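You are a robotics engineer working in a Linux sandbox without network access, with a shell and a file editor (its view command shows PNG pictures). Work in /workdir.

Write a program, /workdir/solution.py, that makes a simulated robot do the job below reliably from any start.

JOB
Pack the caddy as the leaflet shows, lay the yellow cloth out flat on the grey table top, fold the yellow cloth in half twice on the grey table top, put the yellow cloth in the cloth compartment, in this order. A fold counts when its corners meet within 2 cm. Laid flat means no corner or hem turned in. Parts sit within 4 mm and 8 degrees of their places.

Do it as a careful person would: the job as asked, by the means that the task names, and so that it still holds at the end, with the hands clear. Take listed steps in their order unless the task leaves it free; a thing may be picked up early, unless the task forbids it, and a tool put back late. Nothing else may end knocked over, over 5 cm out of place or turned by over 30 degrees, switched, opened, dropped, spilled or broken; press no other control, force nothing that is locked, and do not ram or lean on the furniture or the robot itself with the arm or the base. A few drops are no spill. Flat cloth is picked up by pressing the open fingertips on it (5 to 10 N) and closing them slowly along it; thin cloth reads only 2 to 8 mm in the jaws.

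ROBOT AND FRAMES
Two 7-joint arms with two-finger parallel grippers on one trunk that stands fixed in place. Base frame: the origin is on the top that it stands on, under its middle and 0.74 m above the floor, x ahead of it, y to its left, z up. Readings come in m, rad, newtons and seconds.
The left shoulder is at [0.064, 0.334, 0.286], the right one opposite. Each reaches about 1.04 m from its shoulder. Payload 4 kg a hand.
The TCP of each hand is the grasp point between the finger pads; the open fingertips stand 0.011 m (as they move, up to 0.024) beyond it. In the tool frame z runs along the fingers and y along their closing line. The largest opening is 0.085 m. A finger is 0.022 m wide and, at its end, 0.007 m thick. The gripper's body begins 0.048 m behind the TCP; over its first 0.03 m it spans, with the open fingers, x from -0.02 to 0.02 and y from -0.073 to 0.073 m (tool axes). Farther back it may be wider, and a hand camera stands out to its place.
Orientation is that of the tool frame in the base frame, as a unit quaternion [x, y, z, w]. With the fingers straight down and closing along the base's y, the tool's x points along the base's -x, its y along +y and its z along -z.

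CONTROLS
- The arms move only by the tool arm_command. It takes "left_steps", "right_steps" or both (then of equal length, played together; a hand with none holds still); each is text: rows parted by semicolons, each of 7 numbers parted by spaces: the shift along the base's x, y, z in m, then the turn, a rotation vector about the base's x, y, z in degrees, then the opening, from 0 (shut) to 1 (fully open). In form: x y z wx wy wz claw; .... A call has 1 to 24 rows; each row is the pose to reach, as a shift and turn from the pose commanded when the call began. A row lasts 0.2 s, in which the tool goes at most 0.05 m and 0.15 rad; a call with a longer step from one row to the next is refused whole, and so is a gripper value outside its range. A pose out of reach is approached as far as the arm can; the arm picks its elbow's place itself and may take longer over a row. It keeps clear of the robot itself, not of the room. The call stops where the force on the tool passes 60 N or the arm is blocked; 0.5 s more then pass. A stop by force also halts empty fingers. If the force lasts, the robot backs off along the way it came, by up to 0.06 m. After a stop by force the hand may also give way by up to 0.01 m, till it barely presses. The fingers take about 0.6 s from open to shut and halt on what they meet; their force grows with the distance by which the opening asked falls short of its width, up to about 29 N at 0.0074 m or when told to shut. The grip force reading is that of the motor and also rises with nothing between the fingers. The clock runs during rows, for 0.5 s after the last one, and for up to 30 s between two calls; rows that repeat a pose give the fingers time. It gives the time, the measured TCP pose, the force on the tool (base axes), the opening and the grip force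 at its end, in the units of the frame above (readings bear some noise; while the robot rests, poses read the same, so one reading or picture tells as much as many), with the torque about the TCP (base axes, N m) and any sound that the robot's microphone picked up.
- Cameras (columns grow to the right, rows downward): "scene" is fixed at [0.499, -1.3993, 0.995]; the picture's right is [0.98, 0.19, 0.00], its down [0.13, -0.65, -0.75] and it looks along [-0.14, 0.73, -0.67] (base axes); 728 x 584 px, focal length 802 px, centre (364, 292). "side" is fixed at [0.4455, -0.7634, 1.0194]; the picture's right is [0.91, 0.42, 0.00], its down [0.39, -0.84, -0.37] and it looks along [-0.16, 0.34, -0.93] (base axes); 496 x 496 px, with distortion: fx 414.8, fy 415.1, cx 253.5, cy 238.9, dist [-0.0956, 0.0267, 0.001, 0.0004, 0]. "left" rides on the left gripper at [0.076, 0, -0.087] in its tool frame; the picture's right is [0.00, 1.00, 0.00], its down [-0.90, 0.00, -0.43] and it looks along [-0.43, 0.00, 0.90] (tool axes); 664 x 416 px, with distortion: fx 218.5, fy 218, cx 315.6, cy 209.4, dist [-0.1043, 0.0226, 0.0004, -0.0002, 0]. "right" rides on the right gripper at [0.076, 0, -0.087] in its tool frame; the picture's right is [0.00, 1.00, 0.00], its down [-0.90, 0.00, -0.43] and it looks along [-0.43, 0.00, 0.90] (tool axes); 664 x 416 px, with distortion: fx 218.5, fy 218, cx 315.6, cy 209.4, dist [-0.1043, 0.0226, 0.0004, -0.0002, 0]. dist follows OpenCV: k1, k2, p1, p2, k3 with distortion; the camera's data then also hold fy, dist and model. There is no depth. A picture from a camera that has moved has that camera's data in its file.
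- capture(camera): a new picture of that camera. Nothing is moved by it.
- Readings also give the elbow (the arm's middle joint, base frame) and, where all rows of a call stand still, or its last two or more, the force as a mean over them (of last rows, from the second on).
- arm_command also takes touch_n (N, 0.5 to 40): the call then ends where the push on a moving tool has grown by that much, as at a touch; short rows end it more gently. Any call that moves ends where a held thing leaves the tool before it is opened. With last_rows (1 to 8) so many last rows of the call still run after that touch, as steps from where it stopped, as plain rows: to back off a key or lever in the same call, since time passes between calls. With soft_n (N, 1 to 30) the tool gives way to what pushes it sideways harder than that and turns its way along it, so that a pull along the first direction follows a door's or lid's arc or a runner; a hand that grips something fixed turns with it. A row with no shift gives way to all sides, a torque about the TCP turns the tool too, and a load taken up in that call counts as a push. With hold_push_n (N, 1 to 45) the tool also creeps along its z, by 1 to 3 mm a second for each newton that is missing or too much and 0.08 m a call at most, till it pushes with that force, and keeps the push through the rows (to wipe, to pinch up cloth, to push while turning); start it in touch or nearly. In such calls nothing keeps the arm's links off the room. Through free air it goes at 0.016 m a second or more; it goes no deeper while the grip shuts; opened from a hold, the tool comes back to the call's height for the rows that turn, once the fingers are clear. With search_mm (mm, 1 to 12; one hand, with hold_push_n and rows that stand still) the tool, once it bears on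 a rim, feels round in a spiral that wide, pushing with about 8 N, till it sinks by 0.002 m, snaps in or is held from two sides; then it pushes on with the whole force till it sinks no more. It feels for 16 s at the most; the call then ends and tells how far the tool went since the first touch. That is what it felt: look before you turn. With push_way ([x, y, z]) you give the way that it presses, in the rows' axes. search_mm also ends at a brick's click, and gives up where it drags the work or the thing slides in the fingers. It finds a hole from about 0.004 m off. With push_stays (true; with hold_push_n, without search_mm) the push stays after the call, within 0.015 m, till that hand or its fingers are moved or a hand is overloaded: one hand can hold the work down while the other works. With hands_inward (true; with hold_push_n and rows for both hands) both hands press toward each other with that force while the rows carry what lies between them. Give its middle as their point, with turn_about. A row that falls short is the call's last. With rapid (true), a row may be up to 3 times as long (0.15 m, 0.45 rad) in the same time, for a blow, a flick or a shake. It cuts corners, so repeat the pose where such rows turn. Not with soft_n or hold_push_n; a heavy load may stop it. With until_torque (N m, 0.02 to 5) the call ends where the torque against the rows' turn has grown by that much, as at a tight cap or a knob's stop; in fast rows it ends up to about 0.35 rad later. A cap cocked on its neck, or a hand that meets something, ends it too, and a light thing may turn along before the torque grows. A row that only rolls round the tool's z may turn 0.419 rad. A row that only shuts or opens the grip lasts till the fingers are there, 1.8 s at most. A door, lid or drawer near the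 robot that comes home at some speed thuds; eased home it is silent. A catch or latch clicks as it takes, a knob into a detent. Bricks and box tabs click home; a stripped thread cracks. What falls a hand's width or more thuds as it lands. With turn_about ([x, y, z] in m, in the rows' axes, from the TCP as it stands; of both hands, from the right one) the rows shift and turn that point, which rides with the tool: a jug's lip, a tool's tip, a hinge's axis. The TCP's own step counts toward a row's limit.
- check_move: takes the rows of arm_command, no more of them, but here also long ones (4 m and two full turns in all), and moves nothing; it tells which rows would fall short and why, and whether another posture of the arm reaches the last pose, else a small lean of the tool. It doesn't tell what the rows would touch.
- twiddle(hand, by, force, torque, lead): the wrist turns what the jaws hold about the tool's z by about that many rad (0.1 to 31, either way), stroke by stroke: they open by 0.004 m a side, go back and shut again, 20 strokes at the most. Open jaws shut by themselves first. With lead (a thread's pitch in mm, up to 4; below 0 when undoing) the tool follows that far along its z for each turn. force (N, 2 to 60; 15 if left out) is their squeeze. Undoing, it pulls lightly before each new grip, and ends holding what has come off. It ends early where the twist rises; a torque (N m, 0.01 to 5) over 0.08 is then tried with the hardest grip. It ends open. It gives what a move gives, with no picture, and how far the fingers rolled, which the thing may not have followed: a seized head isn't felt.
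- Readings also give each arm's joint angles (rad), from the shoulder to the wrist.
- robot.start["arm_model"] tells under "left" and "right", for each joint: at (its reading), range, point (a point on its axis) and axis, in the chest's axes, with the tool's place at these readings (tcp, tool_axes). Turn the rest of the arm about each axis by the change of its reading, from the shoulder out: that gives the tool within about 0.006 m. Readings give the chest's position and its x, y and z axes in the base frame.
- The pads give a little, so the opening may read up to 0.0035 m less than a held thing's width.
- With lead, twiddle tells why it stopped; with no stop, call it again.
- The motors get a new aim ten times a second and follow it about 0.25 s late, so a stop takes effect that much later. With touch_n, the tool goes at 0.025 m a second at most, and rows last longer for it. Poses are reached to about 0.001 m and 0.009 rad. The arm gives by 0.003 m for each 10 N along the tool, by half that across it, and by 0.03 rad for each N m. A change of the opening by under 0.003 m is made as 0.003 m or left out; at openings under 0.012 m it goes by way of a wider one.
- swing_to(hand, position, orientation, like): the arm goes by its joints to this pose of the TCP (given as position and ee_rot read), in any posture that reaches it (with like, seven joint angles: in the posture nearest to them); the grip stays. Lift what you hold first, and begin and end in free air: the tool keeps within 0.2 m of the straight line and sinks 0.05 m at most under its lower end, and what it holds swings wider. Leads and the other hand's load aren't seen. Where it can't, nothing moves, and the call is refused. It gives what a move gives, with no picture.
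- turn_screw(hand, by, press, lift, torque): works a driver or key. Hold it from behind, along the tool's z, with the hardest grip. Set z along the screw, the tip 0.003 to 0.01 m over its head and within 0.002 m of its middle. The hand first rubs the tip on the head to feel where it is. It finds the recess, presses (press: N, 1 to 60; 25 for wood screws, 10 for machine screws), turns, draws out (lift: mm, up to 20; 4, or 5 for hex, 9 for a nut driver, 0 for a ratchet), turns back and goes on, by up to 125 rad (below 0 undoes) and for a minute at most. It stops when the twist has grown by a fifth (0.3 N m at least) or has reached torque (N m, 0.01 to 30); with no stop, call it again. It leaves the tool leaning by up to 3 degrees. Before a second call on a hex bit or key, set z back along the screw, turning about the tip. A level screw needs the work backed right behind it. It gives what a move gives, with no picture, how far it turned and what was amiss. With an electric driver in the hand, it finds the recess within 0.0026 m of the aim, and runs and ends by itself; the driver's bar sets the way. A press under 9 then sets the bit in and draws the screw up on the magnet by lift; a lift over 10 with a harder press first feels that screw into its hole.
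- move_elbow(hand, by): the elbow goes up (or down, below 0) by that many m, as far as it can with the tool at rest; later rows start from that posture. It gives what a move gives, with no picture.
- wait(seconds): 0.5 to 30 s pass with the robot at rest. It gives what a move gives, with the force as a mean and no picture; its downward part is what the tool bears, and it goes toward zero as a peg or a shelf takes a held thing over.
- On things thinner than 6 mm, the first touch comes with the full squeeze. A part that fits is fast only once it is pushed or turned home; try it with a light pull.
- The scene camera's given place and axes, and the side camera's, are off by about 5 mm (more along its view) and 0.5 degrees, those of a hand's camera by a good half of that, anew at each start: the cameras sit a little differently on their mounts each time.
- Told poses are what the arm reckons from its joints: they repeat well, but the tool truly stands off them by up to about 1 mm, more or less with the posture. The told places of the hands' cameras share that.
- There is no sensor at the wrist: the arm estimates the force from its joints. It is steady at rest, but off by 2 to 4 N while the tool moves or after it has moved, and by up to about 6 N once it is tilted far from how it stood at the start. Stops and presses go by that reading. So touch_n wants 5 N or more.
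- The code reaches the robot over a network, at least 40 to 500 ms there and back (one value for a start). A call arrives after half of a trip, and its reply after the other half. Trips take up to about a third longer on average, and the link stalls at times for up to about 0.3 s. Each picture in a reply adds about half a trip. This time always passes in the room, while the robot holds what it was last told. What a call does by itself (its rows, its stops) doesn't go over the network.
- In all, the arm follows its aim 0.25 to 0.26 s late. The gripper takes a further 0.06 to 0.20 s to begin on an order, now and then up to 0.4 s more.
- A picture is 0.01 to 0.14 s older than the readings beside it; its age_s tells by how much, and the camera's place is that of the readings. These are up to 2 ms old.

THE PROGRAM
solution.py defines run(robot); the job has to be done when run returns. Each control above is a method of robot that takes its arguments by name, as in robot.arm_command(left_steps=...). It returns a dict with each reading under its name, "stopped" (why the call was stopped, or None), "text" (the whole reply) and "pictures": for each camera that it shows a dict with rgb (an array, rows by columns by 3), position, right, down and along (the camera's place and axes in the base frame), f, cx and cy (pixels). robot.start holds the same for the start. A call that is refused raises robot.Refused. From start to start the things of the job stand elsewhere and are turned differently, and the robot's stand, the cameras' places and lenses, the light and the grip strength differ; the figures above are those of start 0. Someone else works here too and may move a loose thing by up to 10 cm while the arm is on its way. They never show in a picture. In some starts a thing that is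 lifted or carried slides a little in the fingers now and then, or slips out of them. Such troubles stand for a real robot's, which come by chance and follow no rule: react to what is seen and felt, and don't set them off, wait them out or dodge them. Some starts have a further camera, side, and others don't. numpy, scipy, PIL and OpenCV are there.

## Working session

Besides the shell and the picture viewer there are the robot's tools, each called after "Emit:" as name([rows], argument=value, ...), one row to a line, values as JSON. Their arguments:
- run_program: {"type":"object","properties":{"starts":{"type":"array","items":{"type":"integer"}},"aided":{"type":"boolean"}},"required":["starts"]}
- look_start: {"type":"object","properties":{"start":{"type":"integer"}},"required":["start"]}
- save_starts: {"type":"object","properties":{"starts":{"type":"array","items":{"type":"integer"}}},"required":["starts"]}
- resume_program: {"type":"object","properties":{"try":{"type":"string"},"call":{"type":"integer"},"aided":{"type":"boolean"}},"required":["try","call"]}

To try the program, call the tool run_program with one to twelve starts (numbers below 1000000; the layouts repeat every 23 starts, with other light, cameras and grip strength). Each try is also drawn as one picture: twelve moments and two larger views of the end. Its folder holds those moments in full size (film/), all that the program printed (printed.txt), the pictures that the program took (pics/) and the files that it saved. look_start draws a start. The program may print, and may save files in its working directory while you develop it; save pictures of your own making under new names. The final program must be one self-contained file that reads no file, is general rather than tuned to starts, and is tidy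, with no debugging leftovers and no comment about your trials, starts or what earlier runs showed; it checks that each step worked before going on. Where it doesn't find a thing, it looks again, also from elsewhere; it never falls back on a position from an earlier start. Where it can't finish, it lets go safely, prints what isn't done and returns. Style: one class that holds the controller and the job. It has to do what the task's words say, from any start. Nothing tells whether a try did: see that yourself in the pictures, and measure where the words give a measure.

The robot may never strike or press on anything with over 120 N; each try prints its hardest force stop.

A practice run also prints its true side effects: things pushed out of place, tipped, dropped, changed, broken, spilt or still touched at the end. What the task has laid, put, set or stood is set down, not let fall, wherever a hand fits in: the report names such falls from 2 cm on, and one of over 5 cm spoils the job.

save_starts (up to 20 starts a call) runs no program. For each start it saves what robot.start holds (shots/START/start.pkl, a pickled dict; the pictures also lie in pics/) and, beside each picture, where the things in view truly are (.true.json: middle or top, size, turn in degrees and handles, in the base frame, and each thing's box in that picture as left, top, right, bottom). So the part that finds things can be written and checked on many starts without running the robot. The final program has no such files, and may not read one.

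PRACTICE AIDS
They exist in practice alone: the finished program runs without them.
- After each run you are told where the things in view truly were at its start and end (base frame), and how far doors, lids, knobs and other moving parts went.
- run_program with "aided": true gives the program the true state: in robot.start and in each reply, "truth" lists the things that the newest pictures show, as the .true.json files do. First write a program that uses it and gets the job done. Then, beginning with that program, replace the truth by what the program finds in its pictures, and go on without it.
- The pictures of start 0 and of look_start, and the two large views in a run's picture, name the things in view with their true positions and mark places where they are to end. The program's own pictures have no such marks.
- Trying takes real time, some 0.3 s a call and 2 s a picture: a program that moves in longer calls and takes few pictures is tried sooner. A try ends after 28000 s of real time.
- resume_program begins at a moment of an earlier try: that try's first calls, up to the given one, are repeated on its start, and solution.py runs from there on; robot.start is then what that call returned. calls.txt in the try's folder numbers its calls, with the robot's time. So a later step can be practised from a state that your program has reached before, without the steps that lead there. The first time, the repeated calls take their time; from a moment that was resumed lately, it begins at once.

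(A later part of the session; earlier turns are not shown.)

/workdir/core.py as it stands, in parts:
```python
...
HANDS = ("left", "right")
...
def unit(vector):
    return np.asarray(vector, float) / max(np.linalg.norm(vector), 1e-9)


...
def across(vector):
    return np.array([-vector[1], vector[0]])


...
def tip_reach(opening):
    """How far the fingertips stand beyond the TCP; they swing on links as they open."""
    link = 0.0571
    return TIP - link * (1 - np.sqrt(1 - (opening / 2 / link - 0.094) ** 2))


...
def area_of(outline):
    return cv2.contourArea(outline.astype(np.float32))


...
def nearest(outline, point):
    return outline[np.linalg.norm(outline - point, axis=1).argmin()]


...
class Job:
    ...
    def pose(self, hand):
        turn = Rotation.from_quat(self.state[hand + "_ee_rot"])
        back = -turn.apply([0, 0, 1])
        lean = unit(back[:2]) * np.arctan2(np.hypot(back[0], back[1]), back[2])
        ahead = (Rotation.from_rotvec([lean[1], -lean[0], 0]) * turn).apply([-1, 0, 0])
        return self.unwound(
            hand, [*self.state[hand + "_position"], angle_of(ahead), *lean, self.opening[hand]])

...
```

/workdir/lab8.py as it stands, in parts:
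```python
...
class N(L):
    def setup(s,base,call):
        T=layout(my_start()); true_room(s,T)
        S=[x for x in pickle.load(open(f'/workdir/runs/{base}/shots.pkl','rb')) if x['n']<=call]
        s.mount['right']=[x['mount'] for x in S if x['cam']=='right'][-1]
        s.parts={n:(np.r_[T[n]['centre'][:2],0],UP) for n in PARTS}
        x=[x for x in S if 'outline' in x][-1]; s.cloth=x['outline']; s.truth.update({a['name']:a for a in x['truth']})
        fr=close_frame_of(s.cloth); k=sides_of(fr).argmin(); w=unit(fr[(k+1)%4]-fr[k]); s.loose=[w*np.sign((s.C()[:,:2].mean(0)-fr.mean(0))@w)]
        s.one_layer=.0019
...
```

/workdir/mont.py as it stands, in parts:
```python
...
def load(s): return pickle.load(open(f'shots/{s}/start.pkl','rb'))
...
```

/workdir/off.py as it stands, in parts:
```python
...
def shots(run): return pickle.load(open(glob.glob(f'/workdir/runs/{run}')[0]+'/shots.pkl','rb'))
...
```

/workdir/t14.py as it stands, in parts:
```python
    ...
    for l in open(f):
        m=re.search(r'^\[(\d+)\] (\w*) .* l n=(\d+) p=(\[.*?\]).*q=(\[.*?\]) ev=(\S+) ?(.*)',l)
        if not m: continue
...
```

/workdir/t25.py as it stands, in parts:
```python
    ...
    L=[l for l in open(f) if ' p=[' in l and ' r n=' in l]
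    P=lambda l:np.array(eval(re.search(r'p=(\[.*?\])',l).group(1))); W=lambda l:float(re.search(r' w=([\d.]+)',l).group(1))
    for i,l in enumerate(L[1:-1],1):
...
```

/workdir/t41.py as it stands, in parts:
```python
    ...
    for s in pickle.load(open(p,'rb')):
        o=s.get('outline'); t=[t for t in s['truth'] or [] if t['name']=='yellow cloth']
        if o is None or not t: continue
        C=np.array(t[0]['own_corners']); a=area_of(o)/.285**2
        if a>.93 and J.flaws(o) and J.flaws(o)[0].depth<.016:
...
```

```bash
cd /workdir; cat > t43.py <<'EOF'
import glob,pickle,re
from core import *
from scipy.spatial.transform import Rotation as R
def C(s):
    t={a['name']:a for a in s['truth'] or []}.get('yellow cloth'); return t and np.array(t['own_corners'])
rows=[]
for p in sorted(glob.glob('runs/084_*/shots.pkl')+glob.glob('runs/080_*/shots.pkl')+glob.glob('runs/079_*/shots.pkl')):
    S=pickle.load(open(p,'rb')); log=open(p.replace('shots.pkl','log.txt')).read().split('\n')
    for i,s in enumerate(S):
        if s['tag']!='low' or S[i-1]['tag']=='low': continue
        prev=[x for x in S[:i] if 'outline' in x][-1]; o=prev['outline']
        if not .4<area_of(o)/.285**2<.6: continue
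        C0=C(prev); rd=s['read']; T={h:R.from_quat(rd[h+'_ee_rot']).as_matrix() for h in HANDS}
        tips={h:np.array(rd[h+'_position'])+T[h][:,2]*.024 for h in HANDS}
        oh=min(HANDS,key=lambda h:np.linalg.norm(C0[:,:2].mean(0)-tips[h][:2])); ch,=set(HANDS)-{oh}
        out=unit((tips[oh]-tips[ch])[:2]); f=across(out); d=(C0[:,:2]-tips[oh][:2])
        # first squeeze in the log
        L=[l for l in log if (m:=re.match(r'\[(\d+)\]',l)) and prev['n']<int(m[1])<s['n'] and f' {oh[0]} n=' in l]
        k=[j for j,l in enumerate(L) if float(re.search(r'w=([-\d.]+)',l)[1])<.012][0]
        w=float(re.search(r'w=([-\d.]+)',L[k])[1]); F=lambda l:eval(re.search(r'F=(\[.*?\])',l)[1])[2]; Z=lambda l:eval(re.search(r'p=(\[.*?\])',l)[1])[2]
        op=float(re.search(r'w=([-\d.]+)',L[k-1])[1])
        if op>.045: continue
        pitch=-T[oh][:2,2]@out; roll=T[oh][2,1]; inset=(nearest(o,tips[oh][:2])-tips[oh][:2])@out
        ah=d@f>0; low=[min(np.where(ah==a)[0],key=lambda j:C0[j,2]) for a in(0,1)]; top=[j for j in range(4) if j not in low]
        rows.append((w,f"{p[5:17].replace('_start','/')} {oh[0]} w{w*1e4:.0f} pitch {pitch:.2f} roll {roll:.3f} inset {inset*1000:.0f} off {(d@f).mean()*1000:.0f} ledge {((d[low]@out).mean()-(d[top]@out).mean())*1000:.0f} F {F(L[k-2])} {F(L[k-1])} {F(L[k])} {F(L[k+1])} z {(Z(L[k-1])+T[oh][2,2]*tip_reach(op)-abs(pitch)*.011)*1000:.1f} {(Z(L[k])+T[oh][2,2]*.024-abs(pitch)*.011)*1000:.1f}"))
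for r in sorted(rows): print(r[1])
EOF
python3 t43.py; sed -n 36,48p src/d_sight.py; grep -n -E "cap [0-9]+ right S(20|21|22)\b" runs/084_start106/log.txt | cut -c1-60; awk '/cap [0-9]+ right S20 /{f=1} f{print; n++} n>34{exit}' runs/084_start106/log.txt | cut -c1-175
```

```text
084/104 r w19 pitch 0.01 roll 0.004 inset 18 off 4 ledge 21 F 0.3 8.9 8.0 -1.3 z 2.1 1.7
084/98/ l w19 pitch 0.10 roll -0.003 inset 23 off 0 ledge 3 F 2.1 3.7 9.5 0.1 z 2.0 1.7
084/99/ r w19 pitch 0.10 roll -0.002 inset 22 off 2 ledge -3 F 0.8 4.4 8.1 -0.8 z 1.8 1.7
084/99/ r w19 pitch 0.10 roll 0.002 inset 24 off 2 ledge -2 F -0.3 9.1 8.7 1.6 z 1.6 1.4
079/62/ l w20 pitch 0.10 roll -0.002 inset 27 off -5 ledge -16 F -0.9 10.7 7.2 -0.2 z 1.8 1.5
080/74/ r w20 pitch 0.10 roll -0.001 inset 15 off 0 ledge -3 F 2.8 3.3 6.3 0.4 z 2.3 1.7
080/76/ r w20 pitch 0.10 roll -0.005 inset 15 off -0 ledge -3 F 0.5 6.1 10.5 0.3 z 2.0 1.5
084/101 l w20 pitch 0.11 roll -0.004 inset 23 off 2 ledge -6 F 0.8 8.1 8.6 0.9 z 1.8 1.6
084/102 l w20 pitch 0.10 roll -0.001 inset 23 off -1 ledge -4 F 1.8 4.8 7.9 1.7 z 1.9 1.3
084/103 r w20 pitch 0.11 roll 0.003 inset 23 off -1 ledge -2 F -1.2 10.7 9.4 -1.0 z 1.6 1.4
084/107 r w20 pitch 0.30 roll 0.001 inset 31 off -2 ledge -2 F -0.3 7.0 8.7 1.2 z 1.7 1.9
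080/83/ l w22 pitch -0.00 roll 0.002 inset 10 off -1 ledge -2 F 1.2 5.4 8.1 0.3 z 2.1 1.4
079/66/ r w23 pitch -0.00 roll 0.002 inset 27 off -1 ledge -1 F -1.1 11.1 7.6 -0.8 z 1.8 1.5
079/70/ r w23 pitch 0.29 roll 0.002 inset 31 off -1 ledge 12 F -1.1 7.5 8.0 0.0 z 1.0 0.8
084/108 r w24 pitch 0.20 roll 0.002 inset 28 off -3 ledge 5 F 0.4 6.7 9.1 -0.8 z 1.6 1.4
080/77/ l w28 pitch 0.00 roll -0.002 inset 11 off 1 ledge -10 F -0.6 10.1 9.3 1.0 z 1.6 1.5
084/98/ l w31 pitch 0.10 roll -0.003 inset 24 off -2 ledge 3 F 0.4 5.5 6.2 1.0 z 1.9 1.3
084/100 l w32 pitch 0.20 roll 0.007 inset 27 off -3 ledge -11 F 0.5 7.9 8.5 0.3 z 1.6 1.6
084/109 l w32 pitch -0.11 roll 0.002 inset 13 off -0 ledge -3 F -0.1 8.7 7.5 1.8 z 1.8 1.5
084/105 l w35 pitch 0.20 roll -0.004 inset 28 off -1 ledge 1 F 0.0 8.7 7.7 1.6 z 1.9 1.3
079/66/ l w36 pitch 0.20 roll 0.000 inset 26 off 3 ledge 13 F 0.6 4.0 7.2 0.8 z 1.7 1.4
080/82/ r w36 pitch 0.10 roll 0.001 inset 14 off -0 ledge -1 F -2.1 9.4 9.3 -1.0 z 1.9 1.5
080/80/ l w46 pitch 0.10 roll 0.001 inset 15 off 1 ledge -4 F 1.7 4.9 9.5 4.1 z 1.8 3.3
079/68/ l w68 pitch -0.01 roll 0.002 inset 24 off -1 ledge 6 F -0.7 8.7 7.1 0.4 z 1.7 1.5
080/85/ r w76 pitch 0.10 roll 0.002 inset 15 off -4 ledge -7 F -0.1 8.7 8.2 -0.3 z 1.5 1.7
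084/105 r w77 pitch 0.20 roll -0.006 inset 28 off 5 ledge 3 F 1.0 1.6 8.6 0.8 z 1.9 1.2
        free[int(0.83 * len(free)):] = 0
        return cv2.erode(free, np.ones((5, 5), np.uint8)).astype(np.float32)

    def table_grey(self, view):
        """The colour that the grey table has in a picture taken from above it."""
        height, width = view["free"].shape
        middle = view["rgb"][height // 8:height // 2, width // 5:-width // 5].reshape(-1, 3).astype(np.float32)
        return np.median(middle[np.ptp(middle, axis=1) < 0.25 * middle.max(1)], 0)

    def evidence(self, view, colour):
        """For each pixel, from -1 to 1, how well it shows a colour; 0 where the gripper hides it."""
        if colour not in view["evidence"]:
            hue, saturation, value = cv2.split(view["hsv"])
469:[309] cap 27 right S20 ([[0.052, 0.107, 0.002], [0.319, 
500:[326] cap 28 right S21 ([[-0.004, 0.038, 0.102], [-0.014
503:[329] cap 29 right S22 ([[-0.004, 0.038, 0.102], [-0.014
505:[331] cap 30 right S22 ([[-0.004, 0.038, 0.102], [-0.014
[309] cap 27 right S20 ([[0.052, 0.107, 0.002], [0.319, 0.151, 0.004], [0.323, -0.127, 0.006], [0.077, -0.089, 0.016]], 0.81)
[310]  t=758 rt=6 l n=19 p=[0.0779, 0.1043, 0.1099] F=[1.9, -0.5, 2.4] w=0.0372 g=0.0 q=[1.0, 0.4, -0.7, 2.3, 0.3, 0.7, -0.4] ev=0.26 
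[310]  t=758 rt=6 r n=19 p=[0.2968, 0.1348, 0.1098] F=[0.6, -0.1, -1.1] w=0.0357 g=0.1 q=[1.1, 0.7, 0.1, 1.5, -0.1, 0.9, 0.7] ev=0.06 
[311]  t=760 rt=5 l n=4 p=[0.0791, 0.1051, 0.0283] F=[2.0, -0.3, 1.1] w=0.0353 g=0.0 q=[1.2, 0.6, -0.4, 2.4, 0.6, 0.4, -0.6] ev=0.19 
[311]  t=760 rt=5 r n=4 p=[0.2962, 0.1361, 0.027] F=[0.1, -0.2, -1.3] w=0.0357 g=0.1 q=[1.1, 0.8, 0.1, 1.6, -0.1, 0.7, 0.7] ev=0.10 
[312]  t=761 rt=3 l n=2 p=[0.0788, 0.1047, 0.0256] F=[2.3, 0.6, 5.6] w=0.0353 g=0.3 q=[1.2, 0.6, -0.4, 2.4, 0.6, 0.4, -0.6] ev=0.19 
[312]  t=761 rt=3 r n=2 p=[0.2967, 0.137, 0.0245] F=[-0.3, -1.1, 7.5] w=0.0357 g=0.2 q=[1.1, 0.8, 0.1, 1.6, -0.1, 0.7, 0.7] ev=0.10 
[313]  t=763 rt=9 l n=9 p=[0.0965, 0.1064, 0.0263] F=[-1.4, -0.4, 7.3] w=0.0019 g=26.1 q=[1.1, 0.6, -0.4, 2.4, 0.6, 0.4, -0.5] ev=0.20 
[313]  t=763 rt=9 r n=9 p=[0.281, 0.1352, 0.0256] F=[3.4, -0.1, 8.3] w=0.0019 g=25.7 q=[1.2, 0.8, 0.1, 1.6, -0.1, 0.7, 0.6] ev=0.10 
[314]  t=764 rt=3 l n=2 p=[0.0972, 0.1068, 0.0282] F=[0.5, -0.7, 0.4] w=0.0019 g=25.6 q=[1.1, 0.6, -0.4, 2.4, 0.6, 0.4, -0.5] ev=0.20 
[314]  t=764 rt=3 r n=2 p=[0.2791, 0.1344, 0.0258] F=[2.4, 1.1, 1.7] w=0.0019 g=26.1 q=[1.2, 0.8, 0.1, 1.6, -0.1, 0.7, 0.6] ev=0.10 
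[315]  t=768 rt=15 l n=17 p=[0.0957, 0.0268, 0.3402] F=[1.2, 0.7, 0.8] w=0.0019 g=25.7 q=[0.7, -0.1, -0.6, 1.9, -0.2, 1.3, 0.6] ev=0.28 
[315]  t=768 rt=15 r n=17 p=[0.2693, -0.0241, 0.3372] F=[-0.2, 1.2, -1.3] w=0.0019 g=26.0 q=[1.1, 0.1, 0.1, 1.6, -0.0, 1.4, 0.4] ev=-0.13 
[316]  t=772 rt=16 l n=16 p=[0.1438, 0.0208, 0.3401] F=[-0.5, 1.8, 1.4] w=0.0019 g=26.0 q=[0.9, -0.0, -0.5, 1.8, 0.1, 1.3, 2.0] ev=0.28 
[316]  t=772 rt=16 r n=16 p=[0.1016, -0.156, 0.3382] F=[0.7, 1.1, 0.2] w=0.0019 g=25.7 q=[1.1, -0.3, -0.2, 2.0, -0.1, 1.5, -1.5] ev=-0.32 
[317]  t=775 rt=8 l n=17 p=[0.1468, 0.0328, 0.3404] F=[-0.1, -1.6, 1.7] w=0.0019 g=25.3 q=[0.9, -0.1, -0.5, 1.8, 0.1, 1.3, 2.1] ev=0.28 stopped in row 9 (left hand): the force
[317]  t=775 rt=8 r n=17 p=[0.0987, -0.1674, 0.3385] F=[1.8, 2.4, -0.5] w=0.0019 g=26.3 q=[1.1, -0.4, -0.2, 2.0, -0.1, 1.5, -1.4] ev=-0.33 stopped in row 9 (left hand): the fo
[318]  t=776 rt=3 l n=1 p=[0.1456, 0.03, 0.3404] F=[0.7, 1.5, 1.4] w=0.0019 g=25.6 q=[0.9, -0.0, -0.5, 1.8, 0.1, 1.3, 2.0] ev=0.28 
[318]  t=776 rt=3 r n=1 p=[0.0993, -0.164, 0.3383] F=[0.9, -0.1, -0.6] w=0.0019 g=25.5 q=[1.1, -0.3, -0.2, 2.0, -0.1, 1.5, -1.5] ev=-0.33 
[319]  t=777 rt=3 l n=1 p=[0.1366, 0.0282, 0.3401] F=[0.2, 0.7, 0.1] w=0.0019 g=25.6 q=[0.9, -0.0, -0.5, 1.8, 0.1, 1.3, 2.0] ev=0.28 
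[319]  t=777 rt=3 r n=1 p=[0.0886, -0.1633, 0.3396] F=[1.7, 0.3, -0.9] w=0.0019 g=25.3 q=[1.1, -0.4, -0.2, 2.0, -0.1, 1.5, -1.5] ev=-0.33 
[320]  t=779 rt=8 l n=7 p=[-0.0488, 0.0783, 0.3423] F=[1.1, -2.4, 0.8] w=0.0019 g=25.5 q=[1.4, 0.1, -1.1, 1.8, 0.5, 1.6, 0.9] ev=0.26 
[320]  t=779 rt=8 r n=7 p=[-0.0901, -0.1143, 0.3399] F=[1.2, 2.8, -1.0] w=0.0019 g=26.0 q=[1.1, -0.2, -0.9, 1.8, -0.1, 1.4, -2.2] ev=-0.26 
[321]  t=780 rt=8 l n=14 p=[-0.0327, 0.0741, 0.2728] F=[-0.9, -1.2, 0.9] w=0.0019 g=25.5 q=[1.3, 0.1, -1.1, 2.0, 0.5, 1.3, 0.9] ev=0.26 
[321]  t=780 rt=8 r n=14 p=[-0.0578, -0.1245, 0.2622] F=[0.9, 1.4, -1.8] w=0.0019 g=25.2 q=[1.1, -0.2, -0.8, 2.1, -0.2, 1.1, -2.1] ev=-0.27 
[322]  t=781 rt=4 l n=20 p=[-0.032, 0.0741, 0.2729] F=[-0.6, -0.9, 0.7] w=0.0019 g=25.7 q=[1.3, 0.1, -1.1, 2.0, 0.5, 1.3, 0.9] ev=0.26 
[322]  t=781 rt=4 r n=20 p=[-0.041, -0.1288, 0.2516] F=[-0.2, 1.1, -0.8] w=0.0019 g=26.2 q=[1.1, -0.2, -0.7, 2.2, -0.2, 1.1, -1.9] ev=-0.28 
[323]  t=784 rt=9 l n=8 p=[-0.0235, 0.0908, 0.2647] F=[-1.5, -0.6, 0.7] w=0.0397 g=0.0 q=[1.2, 0.1, -1.1, 2.0, 0.4, 1.3, 0.9] ev=0.27 
[323]  t=784 rt=9 r n=8 p=[-0.0455, -0.1464, 0.24] F=[0.5, -0.1, 0.2] w=0.0403 g=0.0 q=[1.1, -0.2, -0.7, 2.2, -0.2, 1.1, -1.9] ev=-0.29 
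[324]  t=788 rt=14 l n=20 p=[0.2993, 0.1662, 0.36] F=[-0.1, -0.3, 1.4] w=0.0397 g=0.1 q=[0.5, -0.1, -0.1, 1.7, -0.0, 1.5, 0.8] ev=0.27 
[325]  t=792 rt=14 r n=14 p=[0.1458, -0.0907, 0.3396] F=[0.5, 0.8, 0.3] w=0.0837 g=0.0 q=[1.2, -0.1, -0.1, 1.9, -0.0, 1.4, -0.4] ev=-0.24 
[326] cap 28 right S21 ([[-0.004, 0.038, 0.102], [-0.014, -0.074, 0.024], [-0.069, -0.097, 0.001], [0.007, 0.048, 0.061]], 0.18)
[327]  t=823 rt=73 l n=3 p=[0.2999, 0.1665, 0.36] F=[-0.4, -0.5, 1.1] w=0.0397 g=0.0 q=[0.5, -0.1, -0.1, 1.7, -0.0, 1.5, 0.9] ev=0.27 
[328]  t=827 rt=9 r n=14 p=[0.2084, 0.0117, 0.3403] F=[-0.4, 0.9, -2.7] w=0.0837 g=0.1 q=[1.2, 0.2, 0.0, 1.6, -0.0, 1.4, -1.9] ev=-0.13 
[329] cap 29 right S22 ([[-0.004, 0.038, 0.102], [-0.014, -0.074, 0.024], [-0.069, -0.097, 0.001], [0.007, 0.048, 0.061]], 0.18)
```

```bash
cd /workdir; wc -l src/*.py; cat src/i_fold.py
```

```text
   117 src/a_head.py
   193 src/b_geom.py
   314 src/c_control.py
   106 src/d_sight.py
   154 src/e_room.py
   358 src/f_pack.py
   188 src/f_parts.py
   259 src/g_cloth.py
   261 src/h_flat.py
   256 src/i_fold.py
     4 src/z_tail.py
  2210 total

    # ---- Folding and stowing ----

    def room_for(self, frames):
        """The least distance of the rims of frames from what stands on the table."""
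        frames = np.asarray(frames)
        return self.distance(level(np.linspace(frames, np.roll(frames, 1, -2), 9), 0.0)).min()

    def slide(self, frame, shift, floor=0):
        """Press open fingers on the middle of the cloth and shift and turn it on the table."""
        count = 2 + int(np.linalg.norm(shift * (1, 1, 0.15)) / 0.012)
        track = np.r_[frame.mean(0), 0] + np.outer(np.linspace(0, 1, count), shift)
        longest = np.roll(frame, -sides_of(frame).argmax(), 0)
        _, margin, paths = max((self.plan_hands(
            {hand: level(track[:, :2], floor)}, {hand: track[:, 2] + angle_of(longest[1] - longest[0])},
            {hand: [OPEN] * count}, steady=True) for hand in HANDS), key=lambda plan: plan[0])
        (hand, path), = paths.items()
        if margin > 0 and self.come_down({hand: path[0]}, 6):
            self.play({hand: path - path[0] + self.pose(hand)}, hold_push_n=6)
            self.cloth = track[-1:, :2]
            self.loose = [heading(angle_of(way) + shift[2]) for way in self.loose]

    def best_shift(self, frame, planner):
        """The worth of the best shift and turn of a frame for the step that a planner plans, and that shift."""
        def worth(shift):
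            room = self.room_for([moved(frame, shift * share) for share in np.linspace(0.2, 1, 9)])
            return (planner(moved(frame, shift))["worth"] + min(room - 0.005, 0)
                    - 0.01 * np.linalg.norm(shift * (1, 1, 0.1)))

        turn = (np.pi - angle_of(frame[1] - frame[0])) % np.pi
        starts = [np.r_[FOLD_SPOT - frame.mean(0), angle] for angle in (turn, turn - np.pi) if abs(angle) < 2.2]
        return climb(worth, max([np.zeros(3), *starts], key=worth), (0.02, 0.02, 0.15), 2)[::-1]

    def get_ready(self, outline, frames_of, planner):
        """Slide the cloth to where the hands have room for the next step. Gives the plan for that step, or None."""
        for slides in range(4):
            frames = frames_of(close_frame_of(outline))
            plan = max(map(planner, frames), key=lambda plan: plan["worth"], default=None)
            if plan is None or plan["worth"] > 0.006 or slides == 3 or slides and plan["margin"] > 0.005:
                break
            worth, shift, frame = max(((*self.best_shift(frame, planner), frame) for frame in frames),
                                      key=lambda option: option[0])
            if worth < plan["worth"] + 0.003:
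                break
            self.slide(frame, shift)
            outline, _ = self.see_cloth()
        return plan if plan and plan["margin"] > -0.003 else None

    def plan_fold(self, frame):
        """A plan to lift the cloth by the line between a frame's first two corners and the others, and to lay it down doubled.

        Leaning the hands as they sweep it down keeps the upper half from sliding past the lower one.
        """
        ends = np.array([frame[[0, 3]].mean(0), frame[[1, 2]].mean(0)])
        forward, line = unit(frame[2:].sum(0) - frame[:2].sum(0)), unit(ends[1] - ends[0])
        if self.loose:      # the end at the crease leans toward the other, so that the line is square to the hems
            hems = int(line @ self.loose[0] > 0)
            ends[1 - hems] += forward * ((ends[hems] - ends[1 - hems]) @ forward) / 2
        sides = list(zip(ends, (line, -line)))
        insets = (LAYERS_INSET if self.loose else HEM_INSET) - 0.002 * (SWEEP[:, 1] > 0.1).cumsum().clip(0, 1)
        lines = [np.c_[end + np.outer(insets, inward) + np.outer(SWEEP[:, 0], forward), SWEEP[:, 1]] for end, inward in sides]
        yaws = dict.fromkeys(HANDS, np.full(len(SWEEP), angle_of(across(forward))))
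        worth, margin, paths, hands = max(((*self.plan_hands(
            dict(zip(hands, lines)), yaws, dict.fromkeys(HANDS, max(FOLD_PINCHES)[0]), steady=True,
            leans=np.outer(FOLD_LEAN * SWEEP[:, 2], forward)), hands)
            for hands in (HANDS, HANDS[::-1])), key=lambda plan: plan[0])
        return {"worth": worth, "margin": margin, "paths": paths, "frame": frame, "forward": forward,
                "sides": dict(zip(hands, sides))}

    def halves(self, hand, forward):
        """How far the cloth reaches on the table behind and ahead of a hand that has pinched its middle."""
        along, aside = np.arange(-0.17, 0.1701, 0.001), np.arange(-0.02, 0.0201, 0.002)
        spots = tip_of(self.pose(hand))[:2] + along[:, None, None] * forward + aside[:, None] * across(forward)
        view = self.look(hand)
        covered = along[np.sum(self.sample(view, self.evidence(view, "yellow"), level(spots, 0.002)) > 0, 1) > 3]
        return -covered.min(initial=0), covered.max(initial=0)

    def pinch_faults(self, plan, surplus, tolerance):
        """The hands whose pinch on the middle line has missed a layer, jammed or taken uneven halves, each with a better shift."""
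        uneven = {hand: np.diff(self.halves(hand, plan["forward"]))[0] for hand in HANDS}
        skewed = self.loose and abs(uneven["left"] - uneven["right"]) > tolerance and max(HANDS, key=lambda hand: abs(uneven[hand]))
        faults = {}
        for hand, (_, inward) in plan["sides"].items():
            least = self.one_layer + surplus if self.loose and inward @ self.loose[0] < 0 else 0.0006
            if not least < self.width(hand) < 0.006 or abs(uneven[hand]) > tolerance or hand == skewed:
                faults[hand] = np.clip(uneven[hand] / 4, -0.006, 0.006) * plan["forward"]
        return faults

    def pinch_middle(self, plan):
        """Pinch the ends of the cloth's middle line, till all layers come along in even halves. Tells whether they did."""
        paths, hands = plan["paths"], HANDS
        for hand, (end, inward) in plan["sides"].items():
            paths[hand][:, :2] += np.clip((nearest(self.cloth, end) - end) @ inward, -0.01, 0.01) * inward
        for opening, *demands in FOLD_PINCHES:
            self.pinch({hand: opened(paths[hand][0], opening) for hand in hands}, dict.fromkeys(hands, np.zeros(2)), HANDS)
            faults = self.pinch_faults(plan, *demands)
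            if not faults:
                self.one_layer = min(max(self.width(hand) for hand in HANDS), 0.0022)
                return True
            hands = list(faults)
            self.let_go(hands, opening, dict.fromkeys(hands, np.zeros(2)))
            for hand, shift in faults.items():
                paths[hand][:, :2] += shift
        hands = [hand for hand in HANDS if hand not in hands]
        if hands:
            self.let_go(hands, opening, dict.fromkeys(hands, np.zeros(2)))
        return False

    def sweep_down(self, plan):
        """Lift the cloth till its halves hang side by side, and lay them down. Tells whether the grips held."""
        forward = plan["forward"]
        self.follow(plan, slice(1, 2), 0.02)
        held = self.follow(plan, slice(2, None), 0.02) and self.grips_hold(HANDS)
        if not self.move({hand: [self.pose(hand) + np.r_[ahead * forward, up, 0, 0, 0, gap] for ahead, up, gap in RELEASE]
                          for hand in HANDS}):
            self.let_go(HANDS, 0.05)
        self.cloth = (plan["frame"].mean(0) + forward * CLOTH_SIDE / 4)[None]
        return held

    def hems_of(self, frame):
        """A frame, begun at each of the sides that a fold across its length may run along."""
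        return [np.roll(frame, -k, 0) for k in range(4) if sides_of(frame)[k - 1] > 0.2]

    def is_neat(self, outline):
        """Whether an outline is the rectangle that the folds so far give if their corners meet.

        The less time is left for another attempt, the rougher it may be.
        """
        leeway = np.interp(self.time_left(), (600, 700, 1200, 2400), (0.05, 0.006, 0.002, 0))
        frame = close_frame_of(outline)
        sides = sides_of(frame)
        off = np.where(sides > 0.2, np.abs(sides - CLOTH_SIDE) - 0.012, np.abs(sides - CLOTH_SIDE / 2) - 0.007)
        return (np.sum(sides > 0.2) == 4 - 2 * len(self.loose) and off.max() < leeway
                and area_of(outline) > (0.94 - 6 * leeway) * area_of(frame)
                and (len(self.loose) < 2 or self.corner_gap(outline) < CORNER_WITHIN + leeway))

    def fold(self, outline):
        """Fold the cloth in half. Gives its new outline, or None if the fold came out badly."""
        for _ in range(3):
            plan = self.get_ready(outline, self.hems_of, self.plan_fold)
            if plan is None:
                return None
            pinched = self.pinch_middle(plan)
            if pinched:
                self.loose.append(-plan["forward"])
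                if not self.sweep_down(plan):
                    return None
            outline, _ = self.see_cloth()
            if not self.is_neat(outline):
                return None
            if pinched:
                return outline
        return None

    def unfold(self):
        """If the cloth lies folded, air it by the loose corners of its top layer."""
        for _ in range(3 if self.loose else 0):
            outline, _ = self.see_cloth()
            ends = sorted(self.corner_flaws(outline), key=lambda end: -end.spot @ np.sum(self.loose, 0))
            folded = 0.8 < area_of(outline) * 2 ** len(self.loose) / CLOTH_SIDE ** 2 < 1.2
            plan = folded and self.plan_airing_by(outline, ends[:3 - len(self.loose)])
            if not plan:
                break
            self.loose = [self.air(plan)] * len(self.loose)
        self.loose = []

    def from_loose_corner(self, frame):
        """The frame of the folded cloth, begun at the corner where its own four corners lie."""
        return [np.roll(frame, -np.argmax(frame @ np.sum(self.loose, 0)), 0)]

    def plan_stow(self, frame):
        """A plan to gather the first corner of the folded cloth, to lift it and to lay it into its compartment."""
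        middle, bay = frame.mean(0), placed(self.caddy, BAY_MIDDLE)
        outward = unit(frame[0] - middle)
        start = frame[0] - 0.03 * outward
        plans = []
        for quarter in range(4):
            ahead = heading(self.caddy[2] + np.pi / 4 + quarter * np.pi / 2)
            turn = (angle_of(ahead) - angle_of(outward) + np.pi) % (2 * np.pi) - np.pi
            end = bay + (np.linalg.norm(start - middle) - 0.005) * ahead
            keys = [(start, 0, 0), (start - 0.005 * outward, 0, 0.025), (start - 0.04 * outward, 0, 0.06),
                    (middle, 0, 0.12), (middle, 0, 0.22)]
            keys += [(middle + (end - 0.17 * ahead - middle) * share, turn * share, 0.22) for share in np.linspace(0, 1, 9)[1:]]
            keys += [(end - back * ahead, turn, CADDY_FLOOR + height)
                     for back, height in ((0.17, 0.18), (0.13, 0.125), (0.045, 0.035), (0, 0.01))]
            worth, margin, paths = self.plan_hands(
                {"right": np.array([[*spot, height] for spot, _, height in keys])},
                {"right": angle_of(outward) + np.array([key[1] for key in keys])}, {"right": OPEN}, upright=2)
            plans.append({"worth": worth, "margin": margin, "paths": paths, "frame": frame, "forward": ahead})
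        return max(plans, key=lambda plan: plan["worth"])

    def stow(self, outline):
        """Put the folded cloth into its compartment. Tells whether it lies there folded."""
        plan = self.get_ready(outline, self.from_loose_corner, self.plan_stow)
        if plan is None:
            return False
        frame, path, ahead = plan["frame"], plan["paths"]["right"], plan["forward"]
        if not self.pinch({"right": path[0]}, {"right": np.zeros(2)}):
            self.let_go(["right"], OPEN)
            return False
        self.follow(plan, slice(1, 3), 0.02)
        self.follow(plan, slice(3, -4), 0.03)
        self.follow(plan, slice(-4, None), 0.02)
        self.cloth = placed(self.caddy, BAY_MIDDLE)[None]
        self.loose = [heading(angle_of(ahead) + turn) for turn in (np.pi / 4, -np.pi / 4)]
        self.let_go(["right"], 0.046)
        wipe = self.plan_spread(tip_of(path[-1])[:2] - 0.045 * ahead, ahead, (0.07, 0.06), CADDY_FLOOR)
        if wipe:
            self.spread(*wipe)
        for _ in range(3):
            outline, _ = self.see_cloth()
            if sides_of(frame_of(outline)).max() > 0.18 or not 0.19 < area_of(outline) / CLOTH_SIDE ** 2 < 0.31:
                break
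            if from_box(np.abs(self.in_caddy(outline) - BAY_MIDDLE) - BAY_SIZE / 2).max() < -0.001:
                return True
            frame = frame_of(outline)
            turn = (self.caddy[2] - angle_of(frame[1] - frame[0]) + np.pi / 4) % (np.pi / 2) - np.pi / 4
            self.slide(frame, np.r_[placed(self.caddy, BAY_MIDDLE) - frame.mean(0), turn], CADDY_FLOOR)
        return False

    # ---- The job ----

    def time_left(self):
        """For how many seconds the robot may still go on, at the pace so far."""
        spent = time.time() - self.begun
        return min(ROBOT_SECONDS - self.state["time"], (REAL_SECONDS - spent) * (self.state["time"] + 10) / (spent + 10))

    def put_cloth_away(self):
        """Lay the cloth flat, fold it twice and stow it; after a step that came out badly, begin again."""
        while self.time_left() > 300:
            self.unfold()
            outline = self.flatten()
            while outline is not None and len(self.loose) < 2:
                outline = self.fold(outline)
            if outline is not None and self.stow(outline):
                return
        raise Unfinished("the time for it ran out")

    def leave(self):
        """Set down what the hands hold and take them clear of the work."""
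        if self.held:
            self.lose()
        self.move({hand: np.r_[self.pose(hand)[:6], max(self.opening[hand], 0.04)] for hand in HANDS})
        self.rise(HANDS, 0.2)
        self.go_home()

    def run(self):
        steps = [("look the table over", self.survey), ("pack the caddy", self.pack),
                 ("lay out, fold and stow the cloth", self.put_cloth_away)]
        try:
            while steps:
                steps[0][1]()
                steps.pop(0)
        except (Unfinished, self.robot.Refused, ArithmeticError, LookupError, ValueError, cv2.error) as trouble:
            print(f"Not done: {'; '.join(name for name, _ in steps)} ({trouble}).")
        self.leave()
```

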